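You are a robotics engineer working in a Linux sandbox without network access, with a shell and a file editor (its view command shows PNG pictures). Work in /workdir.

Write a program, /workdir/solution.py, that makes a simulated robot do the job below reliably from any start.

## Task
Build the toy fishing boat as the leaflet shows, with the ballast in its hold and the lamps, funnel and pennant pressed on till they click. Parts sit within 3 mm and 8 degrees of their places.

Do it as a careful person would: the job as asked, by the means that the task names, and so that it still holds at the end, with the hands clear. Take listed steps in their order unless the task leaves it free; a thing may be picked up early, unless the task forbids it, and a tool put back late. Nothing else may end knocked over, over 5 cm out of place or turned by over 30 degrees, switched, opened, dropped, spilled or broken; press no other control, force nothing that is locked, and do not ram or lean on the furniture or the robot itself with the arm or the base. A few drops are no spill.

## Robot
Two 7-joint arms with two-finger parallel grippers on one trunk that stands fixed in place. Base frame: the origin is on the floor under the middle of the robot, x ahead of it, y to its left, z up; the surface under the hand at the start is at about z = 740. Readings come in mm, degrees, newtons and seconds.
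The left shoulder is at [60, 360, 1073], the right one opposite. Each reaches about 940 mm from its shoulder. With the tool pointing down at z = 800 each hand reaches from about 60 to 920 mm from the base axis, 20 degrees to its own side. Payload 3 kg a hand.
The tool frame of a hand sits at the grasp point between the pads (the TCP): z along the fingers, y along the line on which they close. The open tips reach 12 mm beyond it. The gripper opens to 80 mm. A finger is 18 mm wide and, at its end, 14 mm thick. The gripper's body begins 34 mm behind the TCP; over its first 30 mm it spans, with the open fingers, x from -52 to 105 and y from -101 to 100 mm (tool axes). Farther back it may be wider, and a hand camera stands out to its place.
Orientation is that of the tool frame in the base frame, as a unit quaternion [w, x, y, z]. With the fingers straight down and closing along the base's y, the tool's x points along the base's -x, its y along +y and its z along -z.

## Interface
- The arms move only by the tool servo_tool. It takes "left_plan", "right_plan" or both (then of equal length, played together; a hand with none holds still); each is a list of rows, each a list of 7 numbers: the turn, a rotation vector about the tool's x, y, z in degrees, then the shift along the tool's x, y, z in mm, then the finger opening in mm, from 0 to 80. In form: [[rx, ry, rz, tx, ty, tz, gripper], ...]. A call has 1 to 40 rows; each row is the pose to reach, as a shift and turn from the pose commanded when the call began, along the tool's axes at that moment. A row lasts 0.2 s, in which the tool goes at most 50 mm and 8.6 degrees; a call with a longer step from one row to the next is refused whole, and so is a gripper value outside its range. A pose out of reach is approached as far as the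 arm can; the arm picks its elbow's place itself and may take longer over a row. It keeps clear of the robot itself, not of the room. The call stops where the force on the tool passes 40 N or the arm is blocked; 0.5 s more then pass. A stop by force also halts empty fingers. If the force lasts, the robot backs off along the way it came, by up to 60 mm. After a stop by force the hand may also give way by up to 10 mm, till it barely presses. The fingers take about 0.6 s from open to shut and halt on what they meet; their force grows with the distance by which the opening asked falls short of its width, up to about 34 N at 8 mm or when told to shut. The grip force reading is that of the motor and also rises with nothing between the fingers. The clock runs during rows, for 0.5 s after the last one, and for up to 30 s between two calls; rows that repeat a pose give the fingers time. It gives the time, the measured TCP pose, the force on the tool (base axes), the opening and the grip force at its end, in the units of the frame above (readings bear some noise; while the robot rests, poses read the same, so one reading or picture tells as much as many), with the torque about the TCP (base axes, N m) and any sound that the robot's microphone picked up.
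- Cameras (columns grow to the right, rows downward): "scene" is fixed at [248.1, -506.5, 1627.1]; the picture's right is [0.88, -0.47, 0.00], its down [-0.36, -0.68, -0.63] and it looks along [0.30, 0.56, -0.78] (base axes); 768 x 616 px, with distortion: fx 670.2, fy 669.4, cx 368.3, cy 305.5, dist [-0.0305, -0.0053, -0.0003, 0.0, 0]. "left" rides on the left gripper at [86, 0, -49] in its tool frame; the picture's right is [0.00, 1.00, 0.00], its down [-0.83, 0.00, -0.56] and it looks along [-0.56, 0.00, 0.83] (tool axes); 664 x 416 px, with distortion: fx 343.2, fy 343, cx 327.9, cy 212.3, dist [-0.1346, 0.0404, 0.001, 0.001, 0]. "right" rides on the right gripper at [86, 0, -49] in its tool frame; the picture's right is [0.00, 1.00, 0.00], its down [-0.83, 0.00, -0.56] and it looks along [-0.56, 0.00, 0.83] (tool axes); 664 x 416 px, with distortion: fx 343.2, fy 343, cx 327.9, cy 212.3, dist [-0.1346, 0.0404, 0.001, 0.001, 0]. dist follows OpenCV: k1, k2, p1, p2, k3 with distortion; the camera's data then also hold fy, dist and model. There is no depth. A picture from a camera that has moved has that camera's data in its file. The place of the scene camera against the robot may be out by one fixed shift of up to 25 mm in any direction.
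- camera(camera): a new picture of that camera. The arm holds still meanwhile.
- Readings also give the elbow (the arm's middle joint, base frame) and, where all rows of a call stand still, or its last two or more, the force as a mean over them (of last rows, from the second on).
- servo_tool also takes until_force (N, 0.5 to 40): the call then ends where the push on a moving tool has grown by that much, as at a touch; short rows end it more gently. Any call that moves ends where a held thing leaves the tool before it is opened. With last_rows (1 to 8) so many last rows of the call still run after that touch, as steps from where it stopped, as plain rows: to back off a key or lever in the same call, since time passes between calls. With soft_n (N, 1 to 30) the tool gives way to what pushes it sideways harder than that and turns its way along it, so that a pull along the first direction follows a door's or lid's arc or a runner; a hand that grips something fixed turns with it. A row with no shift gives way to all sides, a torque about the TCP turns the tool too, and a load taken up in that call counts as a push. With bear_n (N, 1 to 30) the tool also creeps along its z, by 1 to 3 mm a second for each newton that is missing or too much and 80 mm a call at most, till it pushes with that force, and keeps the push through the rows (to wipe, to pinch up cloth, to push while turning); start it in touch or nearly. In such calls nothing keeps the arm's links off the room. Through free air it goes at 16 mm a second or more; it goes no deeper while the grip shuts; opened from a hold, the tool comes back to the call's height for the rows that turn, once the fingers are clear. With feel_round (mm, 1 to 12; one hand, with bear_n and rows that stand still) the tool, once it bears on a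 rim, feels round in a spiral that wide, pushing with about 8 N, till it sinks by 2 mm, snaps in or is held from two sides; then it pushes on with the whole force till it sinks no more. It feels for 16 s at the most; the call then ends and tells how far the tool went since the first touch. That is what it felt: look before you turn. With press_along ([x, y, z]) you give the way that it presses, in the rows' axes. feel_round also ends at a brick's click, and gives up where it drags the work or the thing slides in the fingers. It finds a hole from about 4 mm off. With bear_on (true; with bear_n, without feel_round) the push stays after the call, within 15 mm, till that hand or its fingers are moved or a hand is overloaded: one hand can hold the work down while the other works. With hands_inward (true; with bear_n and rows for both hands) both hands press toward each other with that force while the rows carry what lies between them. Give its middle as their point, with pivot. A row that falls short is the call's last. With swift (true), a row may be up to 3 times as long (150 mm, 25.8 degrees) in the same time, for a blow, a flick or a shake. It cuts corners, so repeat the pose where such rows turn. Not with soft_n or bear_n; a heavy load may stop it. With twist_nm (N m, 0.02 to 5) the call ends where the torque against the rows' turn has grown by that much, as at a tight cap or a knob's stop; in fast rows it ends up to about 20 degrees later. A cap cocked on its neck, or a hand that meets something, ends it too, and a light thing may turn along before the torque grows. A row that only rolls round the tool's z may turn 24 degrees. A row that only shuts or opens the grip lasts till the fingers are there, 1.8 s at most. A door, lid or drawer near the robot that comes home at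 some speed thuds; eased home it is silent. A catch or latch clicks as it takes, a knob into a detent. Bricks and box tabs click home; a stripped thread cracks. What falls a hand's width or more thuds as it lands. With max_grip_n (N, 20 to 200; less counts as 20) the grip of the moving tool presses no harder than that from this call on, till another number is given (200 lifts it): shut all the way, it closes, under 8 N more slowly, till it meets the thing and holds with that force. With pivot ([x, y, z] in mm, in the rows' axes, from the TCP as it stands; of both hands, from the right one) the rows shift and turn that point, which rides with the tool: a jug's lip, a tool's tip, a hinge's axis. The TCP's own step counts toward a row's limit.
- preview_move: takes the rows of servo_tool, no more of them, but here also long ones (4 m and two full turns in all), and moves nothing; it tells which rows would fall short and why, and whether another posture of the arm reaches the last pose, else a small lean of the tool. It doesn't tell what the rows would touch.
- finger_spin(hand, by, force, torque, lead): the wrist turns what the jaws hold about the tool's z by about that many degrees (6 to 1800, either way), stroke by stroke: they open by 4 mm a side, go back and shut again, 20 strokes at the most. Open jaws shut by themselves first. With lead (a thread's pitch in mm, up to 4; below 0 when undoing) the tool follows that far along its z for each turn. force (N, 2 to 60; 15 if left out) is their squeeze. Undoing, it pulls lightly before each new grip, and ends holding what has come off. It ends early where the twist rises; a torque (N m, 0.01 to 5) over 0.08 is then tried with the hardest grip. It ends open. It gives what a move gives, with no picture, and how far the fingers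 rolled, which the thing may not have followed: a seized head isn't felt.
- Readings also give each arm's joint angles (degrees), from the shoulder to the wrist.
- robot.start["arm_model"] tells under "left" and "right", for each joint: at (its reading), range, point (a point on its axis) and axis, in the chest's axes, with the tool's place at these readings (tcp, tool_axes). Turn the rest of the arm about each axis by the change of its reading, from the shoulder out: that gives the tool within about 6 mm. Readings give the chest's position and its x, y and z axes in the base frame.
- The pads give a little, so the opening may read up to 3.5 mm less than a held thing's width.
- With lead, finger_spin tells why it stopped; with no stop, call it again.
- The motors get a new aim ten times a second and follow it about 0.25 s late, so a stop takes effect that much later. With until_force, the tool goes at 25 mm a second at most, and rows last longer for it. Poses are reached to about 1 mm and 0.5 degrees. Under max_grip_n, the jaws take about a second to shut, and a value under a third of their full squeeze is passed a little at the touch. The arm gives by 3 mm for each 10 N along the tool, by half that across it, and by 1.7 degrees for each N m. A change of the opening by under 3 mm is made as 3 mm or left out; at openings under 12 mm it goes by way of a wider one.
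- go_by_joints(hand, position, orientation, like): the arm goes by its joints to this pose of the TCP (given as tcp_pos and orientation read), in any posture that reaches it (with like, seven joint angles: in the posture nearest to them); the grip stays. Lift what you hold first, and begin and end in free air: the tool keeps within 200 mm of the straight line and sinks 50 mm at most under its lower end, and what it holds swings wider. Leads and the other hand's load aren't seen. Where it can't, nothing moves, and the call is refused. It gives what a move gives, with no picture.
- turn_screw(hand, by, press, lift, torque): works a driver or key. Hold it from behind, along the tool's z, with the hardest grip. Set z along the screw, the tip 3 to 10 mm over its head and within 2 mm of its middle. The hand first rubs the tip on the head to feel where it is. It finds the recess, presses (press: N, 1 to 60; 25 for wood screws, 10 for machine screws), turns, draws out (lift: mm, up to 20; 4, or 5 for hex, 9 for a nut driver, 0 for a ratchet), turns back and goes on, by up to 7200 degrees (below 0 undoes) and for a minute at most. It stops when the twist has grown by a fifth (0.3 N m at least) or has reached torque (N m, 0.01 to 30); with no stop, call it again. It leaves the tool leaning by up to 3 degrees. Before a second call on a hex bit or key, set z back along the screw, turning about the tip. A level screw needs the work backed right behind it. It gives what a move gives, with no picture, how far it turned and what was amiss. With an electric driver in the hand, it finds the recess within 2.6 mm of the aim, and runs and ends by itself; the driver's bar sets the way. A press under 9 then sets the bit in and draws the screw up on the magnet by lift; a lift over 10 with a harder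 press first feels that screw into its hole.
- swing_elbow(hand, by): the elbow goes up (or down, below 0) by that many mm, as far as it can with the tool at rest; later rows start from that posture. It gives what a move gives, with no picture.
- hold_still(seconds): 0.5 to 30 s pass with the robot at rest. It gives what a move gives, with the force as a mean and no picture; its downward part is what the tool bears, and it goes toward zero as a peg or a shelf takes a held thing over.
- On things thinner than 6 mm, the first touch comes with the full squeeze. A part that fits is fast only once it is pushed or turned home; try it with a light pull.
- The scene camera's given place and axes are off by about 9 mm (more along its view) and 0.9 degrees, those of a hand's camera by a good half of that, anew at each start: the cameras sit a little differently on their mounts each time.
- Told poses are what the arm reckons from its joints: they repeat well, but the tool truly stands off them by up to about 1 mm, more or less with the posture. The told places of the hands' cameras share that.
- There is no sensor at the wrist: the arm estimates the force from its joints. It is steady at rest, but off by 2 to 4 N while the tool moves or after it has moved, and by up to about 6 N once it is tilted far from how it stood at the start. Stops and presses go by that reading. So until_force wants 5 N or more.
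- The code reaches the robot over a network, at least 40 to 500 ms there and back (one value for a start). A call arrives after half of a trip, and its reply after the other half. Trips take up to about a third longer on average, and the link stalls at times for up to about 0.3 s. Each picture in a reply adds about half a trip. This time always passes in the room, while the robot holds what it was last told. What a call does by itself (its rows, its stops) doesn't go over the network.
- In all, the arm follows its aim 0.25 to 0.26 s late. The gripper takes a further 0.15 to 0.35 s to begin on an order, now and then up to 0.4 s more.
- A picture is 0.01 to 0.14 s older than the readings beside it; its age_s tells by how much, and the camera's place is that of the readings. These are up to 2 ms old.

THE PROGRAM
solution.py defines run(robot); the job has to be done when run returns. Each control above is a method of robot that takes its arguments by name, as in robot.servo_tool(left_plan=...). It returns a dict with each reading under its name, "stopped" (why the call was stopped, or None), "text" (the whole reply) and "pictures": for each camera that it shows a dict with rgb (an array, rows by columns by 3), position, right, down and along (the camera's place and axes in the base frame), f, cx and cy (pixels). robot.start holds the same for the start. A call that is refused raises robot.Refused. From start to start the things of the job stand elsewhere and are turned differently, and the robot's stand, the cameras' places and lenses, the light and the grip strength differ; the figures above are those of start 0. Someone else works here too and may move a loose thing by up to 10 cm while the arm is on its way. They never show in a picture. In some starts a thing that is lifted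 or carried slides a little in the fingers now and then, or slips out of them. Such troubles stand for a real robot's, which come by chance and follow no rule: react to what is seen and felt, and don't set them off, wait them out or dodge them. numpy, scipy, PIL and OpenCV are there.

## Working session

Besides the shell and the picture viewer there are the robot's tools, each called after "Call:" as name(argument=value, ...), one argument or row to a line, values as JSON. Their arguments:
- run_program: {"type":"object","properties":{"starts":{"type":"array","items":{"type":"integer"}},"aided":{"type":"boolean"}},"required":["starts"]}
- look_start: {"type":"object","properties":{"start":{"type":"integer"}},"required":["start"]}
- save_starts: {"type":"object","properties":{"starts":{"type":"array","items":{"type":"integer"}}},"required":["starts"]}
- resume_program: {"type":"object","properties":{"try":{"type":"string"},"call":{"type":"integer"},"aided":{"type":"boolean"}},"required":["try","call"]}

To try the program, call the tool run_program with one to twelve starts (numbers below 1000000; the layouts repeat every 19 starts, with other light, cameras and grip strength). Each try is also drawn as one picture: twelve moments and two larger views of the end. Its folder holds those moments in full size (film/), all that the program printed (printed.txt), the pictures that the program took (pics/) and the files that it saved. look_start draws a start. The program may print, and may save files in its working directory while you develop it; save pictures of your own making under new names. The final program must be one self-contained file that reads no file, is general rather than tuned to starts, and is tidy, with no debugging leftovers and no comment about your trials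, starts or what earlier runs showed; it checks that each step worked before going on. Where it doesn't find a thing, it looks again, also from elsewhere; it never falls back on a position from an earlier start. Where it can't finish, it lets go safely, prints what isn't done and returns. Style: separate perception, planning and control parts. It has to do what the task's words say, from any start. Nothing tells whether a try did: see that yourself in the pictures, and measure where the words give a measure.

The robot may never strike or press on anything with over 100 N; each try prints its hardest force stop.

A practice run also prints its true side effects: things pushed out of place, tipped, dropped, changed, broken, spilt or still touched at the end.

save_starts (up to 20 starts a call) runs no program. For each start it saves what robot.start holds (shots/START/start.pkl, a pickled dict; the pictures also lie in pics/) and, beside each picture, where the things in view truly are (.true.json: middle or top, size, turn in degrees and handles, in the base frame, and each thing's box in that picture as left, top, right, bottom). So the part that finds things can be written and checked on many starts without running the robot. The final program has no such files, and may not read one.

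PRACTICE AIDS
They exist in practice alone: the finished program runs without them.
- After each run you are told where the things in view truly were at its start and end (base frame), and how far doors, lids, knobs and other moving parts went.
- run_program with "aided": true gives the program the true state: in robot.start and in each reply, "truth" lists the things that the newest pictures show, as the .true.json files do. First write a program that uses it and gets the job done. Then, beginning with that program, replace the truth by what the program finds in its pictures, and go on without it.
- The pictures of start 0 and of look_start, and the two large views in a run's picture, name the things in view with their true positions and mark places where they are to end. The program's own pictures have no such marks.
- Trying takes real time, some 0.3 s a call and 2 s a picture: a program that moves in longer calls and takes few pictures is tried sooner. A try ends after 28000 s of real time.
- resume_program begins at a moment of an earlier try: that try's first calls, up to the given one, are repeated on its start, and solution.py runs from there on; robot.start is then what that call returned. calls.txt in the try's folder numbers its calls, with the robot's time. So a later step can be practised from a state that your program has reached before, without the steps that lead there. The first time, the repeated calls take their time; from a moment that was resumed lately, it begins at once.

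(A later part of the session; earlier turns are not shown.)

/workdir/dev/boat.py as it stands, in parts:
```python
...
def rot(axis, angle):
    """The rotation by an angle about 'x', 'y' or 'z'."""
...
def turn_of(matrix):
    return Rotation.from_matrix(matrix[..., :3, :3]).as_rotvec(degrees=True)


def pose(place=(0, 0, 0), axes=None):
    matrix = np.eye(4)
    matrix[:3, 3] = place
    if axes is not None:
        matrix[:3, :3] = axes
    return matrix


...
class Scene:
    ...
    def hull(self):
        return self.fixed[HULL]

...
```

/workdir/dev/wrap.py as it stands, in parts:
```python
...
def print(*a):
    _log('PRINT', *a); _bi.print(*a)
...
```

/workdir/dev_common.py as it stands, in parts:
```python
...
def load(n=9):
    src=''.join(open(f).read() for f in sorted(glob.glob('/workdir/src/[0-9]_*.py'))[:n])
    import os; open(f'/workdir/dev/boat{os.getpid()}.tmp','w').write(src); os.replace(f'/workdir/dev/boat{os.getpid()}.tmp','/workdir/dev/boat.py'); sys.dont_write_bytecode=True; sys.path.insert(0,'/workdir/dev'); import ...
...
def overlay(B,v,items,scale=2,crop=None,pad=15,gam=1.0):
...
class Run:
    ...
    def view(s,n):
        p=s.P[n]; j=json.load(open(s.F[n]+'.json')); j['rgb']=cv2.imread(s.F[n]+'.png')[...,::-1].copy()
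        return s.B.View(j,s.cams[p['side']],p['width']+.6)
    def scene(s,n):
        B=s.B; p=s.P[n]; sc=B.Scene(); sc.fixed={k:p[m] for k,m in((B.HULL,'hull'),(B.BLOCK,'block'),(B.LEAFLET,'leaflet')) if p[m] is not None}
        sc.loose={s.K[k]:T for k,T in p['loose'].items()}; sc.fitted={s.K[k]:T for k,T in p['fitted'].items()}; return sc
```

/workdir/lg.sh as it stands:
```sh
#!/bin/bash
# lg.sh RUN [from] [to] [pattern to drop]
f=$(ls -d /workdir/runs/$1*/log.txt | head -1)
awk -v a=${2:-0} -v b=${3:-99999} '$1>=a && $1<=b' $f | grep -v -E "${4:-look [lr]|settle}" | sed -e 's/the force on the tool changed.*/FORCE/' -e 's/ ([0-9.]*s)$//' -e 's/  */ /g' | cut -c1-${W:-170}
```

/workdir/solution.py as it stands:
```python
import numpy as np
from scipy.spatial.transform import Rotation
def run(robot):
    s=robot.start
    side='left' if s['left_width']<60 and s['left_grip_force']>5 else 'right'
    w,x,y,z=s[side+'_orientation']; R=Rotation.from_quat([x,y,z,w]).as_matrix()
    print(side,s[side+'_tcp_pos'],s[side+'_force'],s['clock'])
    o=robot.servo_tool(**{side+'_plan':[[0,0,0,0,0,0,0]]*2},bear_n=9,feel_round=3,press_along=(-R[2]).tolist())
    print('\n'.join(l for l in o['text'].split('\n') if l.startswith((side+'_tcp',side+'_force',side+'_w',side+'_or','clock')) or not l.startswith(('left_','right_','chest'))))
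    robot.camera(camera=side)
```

Call:
resume_program(
  try="016_start2",
  call=387,
)

```text
start 2: the program ran to its end; ended at 722 s after 2 calls; force stops 3, the hardest at 47 N; side effects: tb wheelhouse is still touched; picture: runs/019_start2/film.png
truly, at the start (base frame, mm): ballast weight middle [543.0, -239.0, 750.0], turned -86.0 degrees; hatch cover middle [461.0, 56.0, 751.0], turned 71.0 degrees; deck house middle [371.0, 227.0, 752.0], turned -130.0 degrees; wheelhouse middle [615.0, 332.0, 753.0], turned -64.0 degrees; wheelhouse roof middle [694.0, 420.0, 744.0], turned -89.0 degrees; net drum middle [718.0, 221.0, 755.0], turned -64.0 degrees; toy lifebuoy middle [798.0, 337.0, 745.0], turned -75.0 degrees; mast middle [723.0, -178.0, 809.0], turned -103.0 degrees; lookout tub middle [761.0, -269.0, 747.0], turned -169.0 degrees; roof lamp middle [679.0, -249.0, 747.0], turned -138.0 degrees; port lamp middle [464.0, 150.0, 747.0], turned 50.0 degrees; starboard lamp middle [429.0, -15.0, 747.0], turned 126.0 degrees; ship funnel middle [784.0, 25.0, 752.0], turned 11.0 degrees; toy hull middle [610.0, 50.0, 809.0], turned -90.0 degrees; mast block middle [723.0, -178.0, 754.0], turned -103.0 degrees
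truly, at the end (base frame, mm): hatch cover middle [610.0, -17.0, 802.0], turned -90.0 degrees; deck house middle [729.0, -56.0, 766.0], turned -89.0 degrees; wheelhouse middle [611.0, 71.0, 851.0], turned -87.0 degrees; wheelhouse roof middle [694.0, 420.0, 744.0], turned -89.0 degrees; net drum middle [611.0, 150.0, 814.0], turned 90.0 degrees; toy lifebuoy middle [610.0, 200.0, 802.0], turned -178.0 degrees; mast middle [723.0, -178.0, 809.0], turned -103.0 degrees; lookout tub middle [761.0, -269.0, 747.0], turned -169.0 degrees; roof lamp middle [679.0, -249.0, 747.0], turned -138.0 degrees; port lamp middle [653.0, 44.0, 807.0], turned -45.0 degrees; starboard lamp middle [569.0, 44.0, 807.0], turned 91.0 degrees; ship funnel middle [784.0, 25.0, 752.0], turned 11.0 degrees; toy hull middle [611.0, 50.0, 809.0], turned -90.0 degrees; leaflet middle [929.0, 50.0, 873.0], turned -90.0 degrees; mast block middle [723.0, -178.0, 754.0], turned -103.0 degrees
left [610.6, 67.4, 879.4] [-0.8, -1.2, 0.9] 716.0
clock: 721.9
left_tcp_pos: [610.4, 69.8, 862.2]
left_orientation: [-0.005, 0.693, 0.721, 0.006]
left_force: [-1.5, 0.2, 0.6]
left_width: 41.8
left joints allow a turn about the tool's z of: [180.0, -210.0]
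the left tool went since the first touch: [-0.3, 2.2, -16.9]
stops so far: 3, the hardest at 47 N
stopped in row 2 (left hand): it sank and bears again, or is held from two sides; the commanded pose is now the measured one
```

Call:
resume_program(
  try="016_start2",
  call=442,
)

```text
start 2: the program ran to its end; ended at 811 s after 2 calls; force stops 0; side effects: tb wheelhouse is still touched; picture: runs/020_start2/film.png
truly, at the start (base frame, mm): ballast weight middle [543.0, -239.0, 750.0], turned -86.0 degrees; hatch cover middle [461.0, 56.0, 751.0], turned 71.0 degrees; deck house middle [371.0, 227.0, 752.0], turned -130.0 degrees; wheelhouse middle [615.0, 332.0, 753.0], turned -64.0 degrees; wheelhouse roof middle [694.0, 420.0, 744.0], turned -89.0 degrees; net drum middle [718.0, 221.0, 755.0], turned -64.0 degrees; toy lifebuoy middle [798.0, 337.0, 745.0], turned -75.0 degrees; mast middle [723.0, -178.0, 809.0], turned -103.0 degrees; lookout tub middle [761.0, -269.0, 747.0], turned -169.0 degrees; roof lamp middle [679.0, -249.0, 747.0], turned -138.0 degrees; port lamp middle [464.0, 150.0, 747.0], turned 50.0 degrees; starboard lamp middle [429.0, -15.0, 747.0], turned 126.0 degrees; ship funnel middle [784.0, 25.0, 752.0], turned 11.0 degrees; toy hull middle [610.0, 50.0, 809.0], turned -90.0 degrees; mast block middle [723.0, -178.0, 754.0], turned -103.0 degrees
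truly, at the end (base frame, mm): hatch cover middle [610.0, -18.0, 802.0], turned -90.0 degrees; deck house middle [729.0, -56.0, 766.0], turned -89.0 degrees; wheelhouse middle [618.0, 70.0, 850.0], turned -93.0 degrees; wheelhouse roof middle [694.0, 420.0, 744.0], turned -89.0 degrees; net drum middle [611.0, 150.0, 814.0], turned 90.0 degrees; toy lifebuoy middle [610.0, 199.0, 802.0], turned -178.0 degrees; mast middle [723.0, -178.0, 809.0], turned -103.0 degrees; lookout tub middle [761.0, -269.0, 747.0], turned -169.0 degrees; port lamp middle [652.0, 44.0, 807.0], turned -45.0 degrees; starboard lamp middle [568.0, 44.0, 807.0], turned 91.0 degrees; ship funnel middle [784.0, 25.0, 752.0], turned 11.0 degrees; pennant middle [450.0, -194.0, 745.0], turned 27.0 degrees; toy hull middle [610.0, 50.0, 809.0], turned -90.0 degrees; leaflet middle [929.0, 50.0, 873.0], turned -90.0 degrees; mast block middle [723.0, -178.0, 754.0], turned -103.0 degrees
left [610.6, 74.4, 889.8] [-1.5, -1.2, -0.1] 793.6
clock: 810.8
left_tcp_pos: [609.3, 71.6, 887.6]
left_orientation: [0.012, 0.682, 0.731, -0.019]
left_force: [0.3, -7.0, 9.4]
left_width: 0.0
left joints allow a turn about the tool's z of: [180.0, -210.0]
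the left tool went since the first touch: [-0.8, -2.5, 1.1]
stops so far: 3, the hardest at 47 N
```

Call:
resume_program(
  try="016_start2",
  call=568,
)

```text
start 2: the program ran to its end; ended at 977 s after 2 calls; force stops 0; side effects: none; picture: runs/021_start2/film.png
truly, at the start (base frame, mm): ballast weight middle [543.0, -239.0, 750.0], turned -86.0 degrees; hatch cover middle [461.0, 56.0, 751.0], turned 71.0 degrees; deck house middle [371.0, 227.0, 752.0], turned -130.0 degrees; wheelhouse middle [615.0, 332.0, 753.0], turned -64.0 degrees; wheelhouse roof middle [694.0, 420.0, 744.0], turned -89.0 degrees; net drum middle [718.0, 221.0, 755.0], turned -64.0 degrees; toy lifebuoy middle [798.0, 337.0, 745.0], turned -75.0 degrees; mast middle [723.0, -178.0, 809.0], turned -103.0 degrees; lookout tub middle [761.0, -269.0, 747.0], turned -169.0 degrees; roof lamp middle [679.0, -249.0, 747.0], turned -138.0 degrees; port lamp middle [464.0, 150.0, 747.0], turned 50.0 degrees; starboard lamp middle [429.0, -15.0, 747.0], turned 126.0 degrees; ship funnel middle [784.0, 25.0, 752.0], turned 11.0 degrees; toy hull middle [610.0, 50.0, 809.0], turned -90.0 degrees; mast block middle [723.0, -178.0, 754.0], turned -103.0 degrees
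truly, at the end (base frame, mm): hatch cover middle [610.0, -17.0, 802.0], turned -90.0 degrees; deck house middle [729.0, -56.0, 766.0], turned -89.0 degrees; wheelhouse middle [635.0, 66.0, 818.0], turned -52.0 degrees; wheelhouse roof middle [694.0, 420.0, 744.0], turned -89.0 degrees; net drum middle [611.0, 150.0, 814.0], turned 90.0 degrees; toy lifebuoy middle [611.0, 200.0, 802.0], turned -178.0 degrees; mast middle [723.0, -178.0, 809.0], turned -103.0 degrees; lookout tub middle [761.0, -269.0, 747.0], turned -169.0 degrees; roof lamp middle [679.0, -249.0, 747.0], turned -138.0 degrees; port lamp middle [653.0, 44.0, 807.0], turned -45.0 degrees; starboard lamp middle [569.0, 44.0, 807.0], turned 91.0 degrees; ship funnel middle [784.0, 25.0, 752.0], turned 11.0 degrees; pennant middle [450.0, -194.0, 745.0], turned 27.0 degrees; toy hull middle [611.0, 50.0, 809.0], turned -90.0 degrees; mast block middle [723.0, -178.0, 754.0], turned -103.0 degrees; leaflet middle [929.0, 50.0, 873.0], turned -90.0 degrees
right [652.4, -65.4, 1130.8] [1.5, 0.4, 1.2] 964.3
clock: 977.1
right_tcp_pos: [652.2, -65.0, 1066.1]
right_orientation: [0.071, 0.713, 0.678, 0.163]
right_force: [2.5, 1.2, 1.1]
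right_width: 0.0
right hand out of reach, approached as far as the arm can: row 1, 2 (row 1: the arm would meet the robot's body; short by 0.0 mm and 0.0 degrees)
right joints allow a turn about the tool's z of: [210.0, 0.0]
stops so far: 3, the hardest at 47 N
```

```bash
cd /workdir && cat > t9.py <<'EOF'
from dev_common import *
B=load(); R=Run(B,'016_start2')
ims=[]
for n in (383,441):
    n=min(R.P,key=lambda k:abs(k-n)); v=R.view(n); sc=R.scene(n)
    print(n,sc.hull[:3,3],B.turn_of(sc.hull@B.pose(axes=B.rot('z',90))))
    ims.append(overlay(B,v,[(B.HULL,sc.hull)],2,(60,0,600,330)))
cv2.imwrite('dev/o.png',np.vstack(ims))
EOF
python3 t9.py
```

```text
383 [610.43  51.3  798.99] [-0.08  0.13 -0.08]
441 [610.5   51.51 799.  ] [-0.28  0.15 -0.08]
```

View /workdir/dev/o.png

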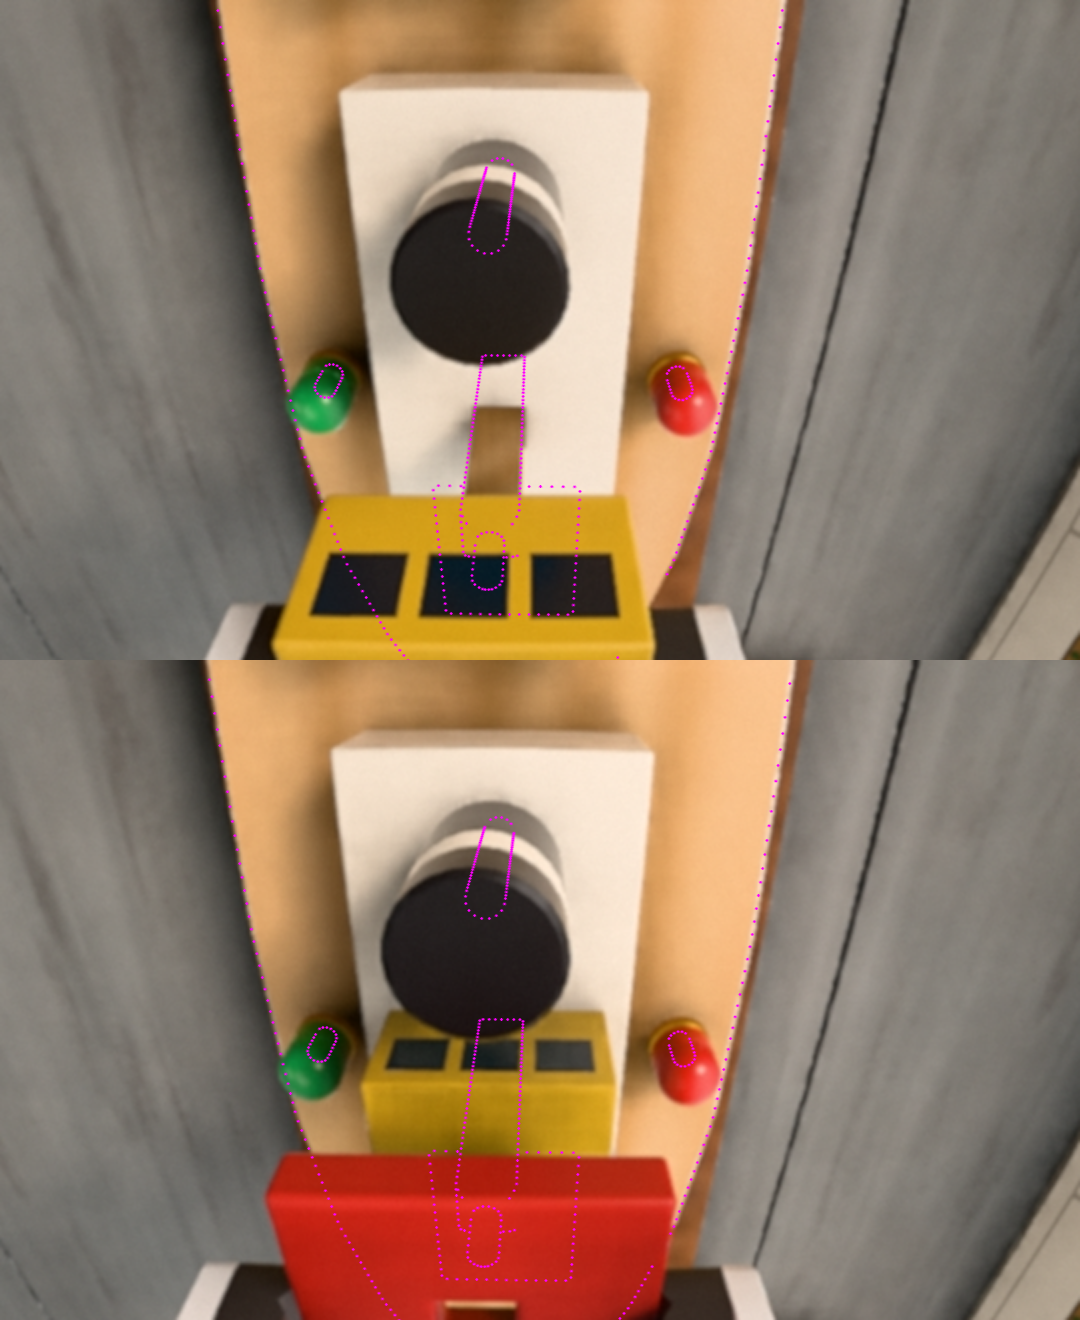

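```bash
cd /workdir && sed -n 383,388p runs/016_start2/calls.txt | cut -c1-260; cat > dev/noise_test.py <<'EOF'
import numpy as np
from scipy.spatial.transform import Rotation
np.set_printoptions(suppress=True,precision=2,linewidth=200)
def run(robot):
    o=robot.servo_tool(left_plan=[[0,0,0,-25*i,-30*i,30*i,80] for i in range(1,6)])
    w,x,y,z=o['left_orientation']; R=np.diag([-1.,1,-1])
    cmd=np.array(robot.start['left_tcp_pos'])+R@[-125,-150,150]
    def go(d,rows=1,hold=1,tag='',**kw):
        nonlocal cmd
        d=np.array(d,float); cmd=cmd+d; t=R.T@d
        o=robot.servo_tool(left_plan=[[0,0,0,*(t*min(i/rows,1)).tolist(),80] for i in range(1,rows+hold+1)],**kw)
        print(tag,d,'e',np.array(o['left_tcp_pos'])-cmd)
    for i in range(3): go([0,0,0],tag='still')
    for i in range(5): go([0,0.5,0])
    for i in range(5): go([0,-0.5,0])
    for i in range(4): go([0.5*(-1)**i,0,0])
    for i in range(3):
        go([0,0,-8],rows=6,tag='down'); go([0,0,0],tag='still'); go([0,0,8],rows=2,tag='up')
    for i in range(6): go([0,0,-1.5],tag='creep',until_force=7)
    for i in range(3): go([0,1,0],hold=6,tag='long hold')
EOF
cp dev/noise_test.py solution.py
```

```text
383 735.5 s camera
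384 736.6 s servo_tool
385 737.6 s servo_tool
386 738.6 s servo_tool
387 742.0 s servo_tool
388 743.6 s servo_tool
```

Call:
run_program(
  starts=[2],
  aided=true,
)

```text
start 2: the program ran to its end; ended at 43 s after 36 calls; force stops 0; side effects: tb hull is still touched; picture: runs/022_start2/film.png
truly, at the start (base frame, mm): ballast weight middle [543.0, -239.0, 750.0], turned -86.0 degrees; hatch cover middle [461.0, 56.0, 751.0], turned 71.0 degrees; deck house middle [371.0, 227.0, 752.0], turned -130.0 degrees; wheelhouse middle [615.0, 332.0, 753.0], turned -64.0 degrees; wheelhouse roof middle [694.0, 420.0, 744.0], turned -89.0 degrees; net drum middle [718.0, 221.0, 755.0], turned -64.0 degrees; toy lifebuoy middle [798.0, 337.0, 745.0], turned -75.0 degrees; mast middle [723.0, -178.0, 809.0], turned -103.0 degrees; lookout tub middle [761.0, -269.0, 747.0], turned -169.0 degrees; roof lamp middle [679.0, -249.0, 747.0], turned -138.0 degrees; port lamp middle [464.0, 150.0, 747.0], turned 50.0 degrees; starboard lamp middle [429.0, -15.0, 747.0], turned 126.0 degrees; ship funnel middle [784.0, 25.0, 752.0], turned 11.0 degrees; toy hull middle [610.0, 50.0, 809.0], turned -90.0 degrees; mast block middle [723.0, -178.0, 754.0], turned -103.0 degrees
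truly, at the end (base frame, mm): ballast weight middle [543.0, -239.0, 750.0], turned -86.0 degrees; hatch cover middle [461.0, 56.0, 751.0], turned 71.0 degrees; deck house middle [371.0, 227.0, 752.0], turned -130.0 degrees; wheelhouse middle [615.0, 332.0, 753.0], turned -64.0 degrees; wheelhouse roof middle [694.0, 420.0, 744.0], turned -89.0 degrees; net drum middle [718.0, 221.0, 755.0], turned -64.0 degrees; toy lifebuoy middle [798.0, 337.0, 745.0], turned -75.0 degrees; mast middle [723.0, -178.0, 809.0], turned -103.0 degrees; lookout tub middle [761.0, -269.0, 747.0], turned -169.0 degrees; roof lamp middle [679.0, -249.0, 747.0], turned -138.0 degrees; port lamp middle [464.0, 150.0, 747.0], turned 50.0 degrees; starboard lamp middle [429.0, -15.0, 747.0], turned 126.0 degrees; ship funnel middle [784.0, 25.0, 752.0], turned 11.0 degrees; pennant middle [450.0, -194.0, 745.0], turned 27.0 degrees; toy hull middle [610.0, 50.0, 809.0], turned -90.0 degrees; mast block middle [723.0, -178.0, 754.0], turned -103.0 degrees
still [0. 0. 0.] e [-0.8  0.3 -0.6]
still [0. 0. 0.] e [-0.8  0.2 -0.5]
still [0. 0. 0.] e [-0.8  0.2 -0.6]
 [0.  0.5 0. ] e [-0.8 -0.3 -0.6]
 [0.  0.5 0. ] e [-0.8 -0.8 -0.6]
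 [0.  0.5 0. ] e [ 0.1 -0.5 -0.7]
 [0.  0.5 0. ] e [-0.8 -0.2 -0.8]
 [0.  0.5 0. ] e [-0.8 -0.7 -0.8]
 [ 0.  -0.5  0. ] e [-0.8 -0.2 -0.8]
 [ 0.  -0.5  0. ] e [-0.8  0.3 -0.8]
 [ 0.  -0.5  0. ] e [ 0.   0.  -0.4]
 [ 0.  -0.5  0. ] e [-1.  -0.1 -0.6]
 [ 0.  -0.5  0. ] e [-0.2 -0.6 -0.7]
 [0.5 0.  0. ] e [-0.8 -0.5 -0.7]
 [-0.5  0.   0. ] e [-0.3 -0.5 -0.7]
 [0.5 0.  0. ] e [-0.8 -0.5 -0.7]
 [-0.5  0.   0. ] e [-0.3 -0.5 -0.7]
down [ 0.  0. -8.] e [-0.4  0.  -0.8]
still [0. 0. 0.] e [-0.4  0.  -0.7]
up [0. 0. 8.] e [-0.3  0.  -0.8]
down [ 0.  0. -8.] e [-0.9 -0.5 -0.7]
still [0. 0. 0.] e [-0.8 -0.5 -0.6]
up [0. 0. 8.] e [-0.5  0.2 -0.5]
down [ 0.  0. -8.] e [-0.2 -0.3 -0.1]
still [0. 0. 0.] e [-0.2 -0.3  0. ]
up [0. 0. 8.] e [-0.3 -0.3 -0.4]
creep [ 0.   0.  -1.5] e [-0.3 -0.4 -0.1]
creep [ 0.   0.  -1.5] e [-0.4 -0.5 -0.7]
creep [ 0.   0.  -1.5] e [-0.4 -0.1 -0.1]
creep [ 0.   0.  -1.5] e [-0.2 -0.4 -0.1]
creep [ 0.   0.  -1.5] e [-0.3 -0.2 -0.8]
creep [ 0.   0.  -1.5] e [-0.4 -0.2 -0.1]
long hold [0. 1. 0.] e [-0.9 -0.4 -0.3]
long hold [0. 1. 0.] e [-0.9 -0.4  0. ]
long hold [0. 1. 0.] e [-0.7 -1.3  0. ]
```

```bash
cd /workdir && ./lg.sh 016_start2 644 658 'look [lr]|settle' | uniq | head -24 | cut -c1-190; echo; ./lg.sh 016_start0 0 999 'look [lr]|settle|route|^ *[0-9]+ +[0-9.]+ find |servo|recognise|find_in_hand|track_hull' | uniq | cut -c1-140 | awk '/over seat/{printf "%s ", $0; next} {print}' | sed -e 's/[0-9]* [0-9.]* over seat//g' | cut -c1-420
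```

```text
 644 1102.7 servo r 2 [723.7, -176.6, 840.2] F [3.0, 0.8, 0.1] w 11.3 q [ 46 47 -36 94 36 49 -29] el -195
 645 1104.7 servo r 7 [723.5, -176.7, 874.5] F [1.4, 1.9, 1.7] w 11.3 q [ 47 44 -37 94 33 51 -27] el -201
 645 1104.7 route right to [611.8 -75.1 912.8] y-45 t-0 rows 16 top 913
 646 1108.8 servo r 17 [610.7, -74.6, 913.5] F [2.7, 0.9, 0.9] w 11.3 q [ 77 38 -55 109 38 53 48] el -151
 647 1108.8 find_in_hand mast e0.83 c0.81 change [ 2.32 -0.59 -0.2 ] [ 0.46 1.42 -0.05] ERR [ 0.85 -1.57 -0.43] tilt 2/1 yaw -172.0/-75
 647 1108.8 track_hull True [610.99 49.74 797.81] -89.80 
 648 1110.2 servo r 3 [611.4, -74.2, 894.8] F [1.8, 0.8, 1.4] w 11.3 q [ 76 39 -54 110 39 51 48] el -145
 649 1111.2 servo r 2 [610.6, -73.3, 894.8] F [1.7, 2.7, 0.3] w 11.3 q [ 77 39 -54 110 39 50 48] el -144
 650 1112.2 servo r 2 [609.8, -74.2, 895.7] F [2.6, 0.6, 1.1] w 11.3 q [ 77 39 -54 110 39 51 48] el -146
 651 1113.2 servo r 2 [610.9, -73.6, 894.8] F [2.8, 1.0, 0.9] w 11.3 q [ 76 39 -53 110 39 51 48] el -144
 652 1113.2 find_in_hand mast e0.78 c0.82 change [ 0.1 0.04 -0.05] [-0.02 0.03 -0.01] ERR [ 1.16 -1.34 -0.14] tilt 1/0 yaw -172.0/-75
 652 1113.2 track_hull True [610.93 49.8 797.71] -89.79 
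 653 1114.4 servo r 2 [611.4, -74.3, 894.9] F [2.5, 0.7, -0.4] w 11.3 q [ 77 39 -54 110 39 50 48] el -144
 654 1119.4 servo r 22 7.0 [610.7, -73.9, 863.7] F [1.6, 1.8, 0.3] w 11.3 q [ 74 42 -50 110 41 48 47] el -137
 654 1119.4 over seat [ 0.05 0.07 -5.21]
 655 1120.6 servo r 2 [610.7, -73.9, 863.8] F [1.7, 1.8, 0.4] w 26.1 q [ 74 42 -50 110 41 48 47] el -137
 656 1122.4 servo r 6 [609.3, -73.9, 919.0] F [2.6, 0.7, 0.9] w 26.1 q [ 79 37 -56 110 37 52 49] el -151
 657 1122.4 check_fitted mast e0.74 c0.83 off seat [-0.81 -0.08 -5.41 0.61 -0.39 15.29] ERR [-0.42 0.01 1.55] tilt 0/1 yaw -172.0/-74
 657 1122.4 next_move == lookout tub right cost 0.0 w24 [ 761.9 -268.5 753.5] y-31 t-0 > [610. -72.6 880.3] y-44 t-1 final True
 657 1122.4 route right to [ 370. -420. 1100.] y-0 t0 NONE
 657 1122.4 PRINT lookout tub: there is no free way
 657 1122.4 route right to [ 370. -420. 1100.] y-0 t0 NONE
 657 1122.4 PRINT lookout tub: there is no free way
 657 1122.4 route right to [ 370. -420. 1100.] y-0 t0 NONE

 32 67.6 calibrate True [610.28 99.85 797.01] -89.97 [array([ 0.22, -3.37, -0.96, -0.28, -0.14, 0.02]), array([ 2.61, 0.07, 1.95, -0.09, 0.2
 32 67.6 next_move == ballast right cost 3.8 w5.8 [ 717.8 -320.9 763.4] y56 t-12 > [610.3 32.8 792.7] y90 t-12 final True
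  [ 0.25 0.06 27.53]   [-0.3 -0.29 27.96]   [ 0.88 1.4 -0.28]  74 154.8 check_fitted ballast e0.63 c0.00 off seat [ -0.06 1.1 -0.43 -0.29 -1.4 -178.87] ERR [ 0.62 -0.08 -0.3 ] tilt 0/1 yaw 90.0/91
 74 154.8 next_move == starboard lamp right cost 11.3 w14 [735.7 -95.5 756.9] y136 t40 > [ 422.7 -321.1 759.6] y180 t-30 final False
 86 180.6 next_move == starboard lamp right cost 2.7 w14 [ 415.3 -320.6 758.1] y0 t24 > [568.4 93. 815.1] y150 t24 final True
  [-0.73 0.93 0.53]  112 226.4 check_fitted starboard lamp e0.97 c0.90 off seat [ -0.48 -0.39 -0.78 -0.69 -0.24 -120.04] ERR [ 0.37 -0.87 -0.37] tilt 0/1 yaw 15
 112 226.4 next_move == port lamp right cost 9.1 w14 [ 579.7 -336.7 756.4] y-150 t-29 > [ 423.5 -321.2 758. ] y-0 t49 final False
 124 255.2 next_move == port lamp right cost 2.7 w14 [ 415.4 -321.2 758.1] y15 t24 > [652.7 92.9 815.7] y-45 t24 final True
  [-0.35 0.33 4.43]   [-0.02 0.22 1.76]  157 302.0 check_fitted port lamp e0.87 c0.74 off seat [ 0.37 -0.17 0.54 -0.63 0.99 30.09] ERR [ 1.41 -0.09 0.76] tilt 0/1 yaw -63.0/-60
 157 302.0 next_move == hatch cover left cost 0.4 w12 [ 543.4 -149. 763.7] y-142 t0 > [611.5 32.4 814.8] y-120 t-0 final True
  [0.6 0.13 5.81]   [0.82 0.3 6.05]   [1.2 0.11 6.12]   [0.05 1.05 5.97]   [-1.11 -0.11 6.35]   [-0.21 -1.76 6.25]   [1.68 0.65 6.36]   [-0.26 0.97 5.89]   [-0.73 0.61 6.22]   [-1.09 -0.4 6.12]   [-0.38 -2.22 6.91]   [ 0.92 -0.96 6.73]   [ 2.9 -0.66 6.7 ]   [1.36 1.3 6.29]   [-0.1 2.78 6.46]   [-2.18 1.93 6.07]   [-2.2 0.31 6.02]   [-1.56 -1.73 5.99]   [ 0.25 -3.31 6.3 ]   [ 1.48 -2.09 6.43]  333 498.4 PRINT hatch co
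 342 519.8 find_fallen hatch cover True [453.09 -41.52 735.86] up [-0. -0.02 1. ] ERR [ 0.89 -0.49 -3.64] tilt 0/1 yaw 89.0/89
 342 519.8 next_move == hatch cover left cost 0.4 w12 [452.7 -41.5 760.5] y-46 t0 > [610.4 32.7 814.4] y-45 t1 final True
  [ 0.3 -0.49 0.65]  367 561.9 check_fitted hatch cover e0.96 c0.94 off seat [ 0.74 0.64 -0.36 -0.05 1.14 179.51] ERR [ 1.15 -0.44 -0.67] tilt 0/1 yaw 89.0/89
 367 561.9 next_move == net drum left cost 1.3 w25 [700.8 323. 761. ] y-149 t-0 > [611. 201. 819.7] y-0 t-0 final True
  [ 0.26 0.21 -0.25]  397 612.1 check_fitted net drum e0.76 c0.81 off seat [-0.2 0.31 -0.31 -0.1 2.88 0. ] ERR [ 0.21 0.01 -0.82] tilt 9/3 yaw -90.0/-90
 397 612.1 next_move == lifebuoy left cost 0.0 w36 [784.7 208.8 753.5] y4 t-0 > [611. 249.6 810.5] y-120 t-0 final True
  [ 0.13 -0.16 -0.29]  412 637.7 check_fitted lifebuoy e0.91 c0.87 off seat [-0.23 -0.05 -0.34 0.03 0.01 -0.13] ERR [-0.22 1.01 -0.34] tilt 0/0 yaw 3.0/-90
 412 637.7 next_move == deck house left cost 7.6 w52 [463.2 270.3 760.6] y-101 t24 > [610.8 146.8 818.1] y90 t24 final True
  [ 0.36 0.69 -1.93]  445 703.1 check_fitted deck house e1.00 c0.99 off seat [-0.67 0.21 -1.79 -0.02 0.06 -0.04] ERR [ 0.13 0.09 -0.97] tilt 0/0 yaw -90.0/-90
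 445 703.1 next_move == funnel left cost 8.9 w38 [805.3 287.4 755.4] y-45 t-15 > [520. 448.4 756.1] y-135 t-15 final False
 460 737.4 next_move == funnel left cost 5.3 w24 [523.8 445.3 756.3] y-45 t46 > [522.8 450. 768.4] y-150 t-32 final False
 463 752.3 go_by l 0 [369.5, 420.3, 1099.3] F [0.0, 0.3, 1.6] w 52.8 q [ -7 -45 -3 154 -2 70 -9] el 343
 475 778.7 next_move == funnel left cost 1.3 w24 [519.6 448. 764. ] y-15 t12 > [610.8 140.5 845.8] y-120 t12 final True
  [ 0.06 -0.6 1.59]  494 816.9 check_fitted funnel e0.91 c0.75 off seat [-0.19 -0.21 0.02 -0.2 -0.14 15.08] ERR [0.35 0.72 0.09] tilt 0/0 yaw -67.0/-75
 494 816.9 next_move == wheelhouse left cost 0.8 w42 [679.6 399.5 757.4] y76 t0 > [610.5 93.5 839.2] y-90 t-0 final True
  [ 0.28 0.36 32.67]   [ 0.39 0.54 32.43]   [ 0.65 -1.03 31.77]   [ 0.35 1. 32.53]   [-0.32 -1.33 -1.42]  538 890.0 check_fitted wheelhouse e0.82 c0.97 off seat [ 1.26 -0.2 -2.34 0.04 -0.4 -89.58] ERR [ 0.01 0.19 -1.77] tilt 0/0 yaw -90.0/-180
 538 890.0 next_move == roof right cost 0.0 w50 [468.8 108. 753.5] y-25 t-0 > [610.1 94.4 861.3] y90 t0 final True
  [0.19 0.78 5.91]   [0.57 0.26 5.78]   [1.4 0.79 5.61]   [0.37 1.14 6.22]   [0.15 0.39 5.97]   [-0.22 0.26 5.68]   [2.17 0.96 6.16]   [ 0.03 1.95 -1.74]  615 1001.7 check_fitted roof e0.90 c0.96 off seat [ -1.55 -0.24 -2.73 0.55 -0.9 -89.81] ERR [ 0.45 0.09 -0.99] tilt 0/1 yaw 90.0/-180
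 615 1001.7 next_move == roof lamp left cost 5.6 w14 [384.2 27.9 756.6] y-139 t-29 > [415. 36. 758.] y90 t49 final False
 630 1042.8 next_move == roof lamp right cost 1.0 w14 [415. 27.2 755.5] y-150 t-0 > [610.6 91.4 872.7] y150 t0 final True
  [-0.03 -0.66 9.92]   [0.09 0.84 9.89]   [ 1.2 -0.19 9.93]   [ 0.45 1.13 10.05]   [-0.23 -1.24 10.28]   [ 0.65 -0.59 9.63]   [2.13 0.23 9.7 ]   [0.52 1.37 9.87]   [-1.09 0.75 10.14]   [-0.72 -1.46 9.64]   [ 0.29 -1.28 9.63]   [ 1.6 -0.59 2.86]  765 1201.6 PRINT roof lamp: it does not click
 774 1223.6 PRINT , line 1797, in run
 774 1223.6 PRINT calls 774 pictures 132 clock 1223.6 real 869
```

```bash
cd /workdir && ./lg.sh 016_start0 160 182 'look [lr]|settle' | sed -e 's/ q \[.*el [-0-9]*//' | cut -c1-150; ./lg.sh 016_start0 748 775 'look [lr]|settle' | sed -e 's/ q \[.*el [-0-9]*//' | cut -c1-150 | head -40
cat > t9.py <<'EOF'
from dev_common import *
B=load(); R=Run(B,'016_start0')
ims=[]
for n in (166,176,755):
    n=min(R.P,key=lambda k:abs(k-n)); v=R.view(n); sc=R.scene(n)
    ims.append(overlay(B,v,[(B.HULL,sc.hull)],1.4,(60,0,600,416)))
cv2.imwrite('dev/o.png',np.hstack(ims))
EOF
python3 t9.py
```

```text
 160 315.2 servo l 24 [542.5, -149.0, 1011.4] F [-1.3, -0.3, 1.9] w 25.9
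 161 317.0 servo l 6 [542.4, -149.0, 867.6] F [-2.0, 0.4, 2.3] w 25.9
 162 317.0 recognise hatch cover True [ 542.32 -147.7 738.19] ERR [-0.69 0.29 -1.31] tilt 0/0 yaw 68.0/68
 163 318.5 servo l 4 [542.0, -148.2, 797.5] F [-0.5, -0.2, 1.5] w 25.9
 164 318.5 recognise hatch cover True [ 541.91 -147.63 738.18] ERR [-1.11 0.36 -1.32] tilt 0/0 yaw 68.0/68
 165 321.9 servo l 13 7.0 [542.3, -148.8, 763.3] F [-0.3, 0.6, 2.0] w 25.9
 166 323.2 servo l 2 [542.2, -148.9, 763.2] F [-0.9, 0.4, 1.3] w 10.8
 167 324.8 servo l 5 [541.7, -148.6, 783.5] F [-0.3, -0.5, 0.7] w 10.8
 167 324.8 route left to [611.7 32.7 844.1] y-120 t0 rows 14 top 844
 168 328.7 servo l 15 [611.8, 32.2, 843.5] F [-1.6, -1.4, 2.2] w 10.8
 169 328.7 find_in_hand hatch cover e0.68 c0.89 change [-0.41 0.04 -0.24] [-0.04 -0.3 -0.62] ERR [-0.39 -0.71 -1.92] tilt 0/0 yaw 91.0/91
 169 328.7 track_hull True [610.67 99.75 796.75] -90.28 
 170 330.0 servo l 3 [610.6, 32.6, 825.7] F [-0.5, 0.2, 2.5] w 10.8
 171 330.0 find_in_hand hatch cover e0.78 c0.85 change [ 0.35 -0.08 -0.33] [ 0.15 0.26 -0.01] ERR [-0.22 0.14 -1.2 ] tilt 1/0 yaw 89.0/90
 171 330.0 track_hull True [610.67 99.76 796.74] -90.23 
 172 331.1 servo l 2 [610.1, 32.0, 824.7] F [-0.8, 0.3, 2.2] w 10.8
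 173 332.0 servo l 2 [610.0, 32.1, 824.7] F [-1.1, 0.0, 2.1] w 10.8
 174 333.0 servo l 2 [610.8, 32.9, 825.9] F [0.1, -0.5, 2.1] w 10.8
 175 333.9 servo l 2 [610.3, 32.1, 824.5] F [-0.2, 0.2, 3.2] w 10.8
 176 334.9 servo l 2 [610.4, 31.8, 825.7] F [-0.2, 0.1, 2.9] w 10.8
 177 335.8 servo l 2 [610.1, 32.0, 824.6] F [-0.2, 0.2, 2.3] w 10.8
 178 336.8 servo l 2 [610.2, 32.3, 824.7] F [-0.2, -0.1, 2.2] w 10.8
 179 338.8 servo l 12 7.0 [610.9, 32.5, 819.9] F [-0.1, -0.3, 1.3] w 10.8 stopped in row 8 (left hand): FORCE
 179 338.8 over seat [0.6 0.13 5.81]
 179 338.8 over seat [0.6 0.13 5.81]
 180 339.9 servo l 3 [610.5, 32.2, 824.7] F [-0.5, 0.2, 1.1] w 10.8
 181 339.9 find_in_hand hatch cover e0.79 c0.84 change [ 0.27 -0.07 -0.27] [0.14 0.13 0.03] ERR [-0.39 -0.36 -0.92] tilt 0/0 yaw 90.0/90
 181 339.9 track_hull True [610.64 99.64 796.73] -90.25 
 182 342.2 servo l 12 7.0 [611.1, 32.5, 819.9] F [-0.4, 0.0, 2.5] w 10.8 stopped in row 7 (left hand): FORCE
 182 342.2 over seat [0.82 0.3 6.05]
 182 342.2 over seat [0.82 0.3 6.05]
 748 1175.8 servo r 2 [610.3, 92.1, 885.5] F [-1.3, 1.2, 1.1] w 13.0
 749 1176.7 servo r 2 [611.3, 91.2, 885.2] F [-2.0, 1.7, 0.8] w 13.0
 750 1177.6 servo r 2 [611.2, 91.1, 884.7] F [-1.0, 0.9, 1.0] w 13.0
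 751 1178.6 servo r 2 [610.8, 90.2, 884.6] F [-1.5, 0.6, 0.9] w 13.0
 752 1179.5 servo r 2 [611.3, 90.9, 884.9] F [-0.2, 1.0, 0.4] w 13.0
 753 1180.5 servo r 2 [611.0, 90.0, 885.2] F [0.2, 0.8, 2.1] w 13.0
 754 1182.4 servo r 13 7.0 [611.3, 90.8, 881.6] F [-0.7, 0.0, 0.7] w 13.0 stopped in row 7 (right hand): FORCE
 754 1182.4 over seat [ 0.29 -1.28 9.63]
 754 1182.4 over seat [ 0.29 -1.28 9.63]
 755 1183.3 servo r 2 [611.4, 90.6, 884.6] F [-1.6, 0.3, 0.5] w 13.0
 756 1183.3 find_in_hand roof lamp e0.88 c0.32 change [-0.06 -0.05 -0.02] [ 0.03 -0.25 -0.01] ERR [ 0.49 -0.81 -0.71] tilt 11/0 yaw 31.0/30
 756 1183.3 track_hull True [611.07 97.66 796.91] -90.10 
 757 1184.6 servo r 2 [610.6, 92.2, 885.2] F [-0.7, 0.6, 0.1] w 13.0
 758 1185.5 servo r 2 [612.5, 91.3, 885.0] F [-1.1, 1.5, -1.2] w 13.0
 759 1188.2 servo r 13 7.0 [612.4, 91.6, 875.0] F [-1.2, 1.1, 0.3] w 13.0 stopped in row 10 (right hand): FORCE
 759 1188.2 over seat [ 1.6 -0.59 2.86]
 760 1190.6 servo r 13 16 [612.3, 91.6, 874.8] F [-1.7, 1.3, 0.4] w 13.0 stopped in row 9 (right hand): FORCE
 761 1193.8 servo r 13 22 [612.3, 91.7, 874.5] F [-0.7, 0.8, 0.3] w 13.0 stopped in row 13 (right hand): FORCE
 762 1196.9 servo r 13 28 [612.5, 92.0, 874.1] F [-8.4, -5.5, 21.4] w 13.0
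 763 1198.5 servo r 5 [612.8, 91.6, 877.1] F [-2.3, 1.5, -0.1] w 13.0
 764 1199.9 servo r 2 [612.8, 91.7, 877.1] F [-1.6, 1.2, 0.2] w 18.0
 765 1201.6 servo r 6 [612.7, 91.7, 916.8] F [0.1, 0.7, 0.0] w 18.0
 765 1201.6 PRINT roof lamp: it does not click
 765 1201.6 route right to [ 370. -420. 1100.] y-0 t0 rows 30 top 1100
 766 1207.1 servo r 24 [432.8, -286.7, 1099.3] F [-0.3, 2.6, -0.2] w 18.0
 767 1209.0 servo r 7 [369.3, -420.4, 1099.2] F [-0.8, 0.2, 1.0] w 18.0
 767 1209.0 route left to [617.4 91.2 985.2] y-0 t25 rows 18 top 1100
 768 1213.5 servo l 19 [617.4, 90.0, 985.2] F [0.1, 0.3, 0.9] w 79.9
 769 1213.5 route left to [615.2 87.4 985.2] y-60 t25 rows 14 top 985
 770 1217.2 servo l 15 [615.3, 86.3, 985.6] F [0.8, -0.5, 2.0] w 79.9
 771 1217.2 route left to [615.2 94.9 985.2] y60 t25 rows 25 top 986
 772 1222.7 servo l 24 [615.1, 95.3, 985.2] F [-1.1, 1.1, 1.8] w 79.9
 773 1223.6 servo l 2 [615.0, 94.9, 985.3] F [-0.9, 0.7, 2.2] w 79.9
 774 1223.6 PRINT , line 1797, in run
 774 1223.6 PRINT calls 774 pictures 132 clock 1223.6 real 869
```

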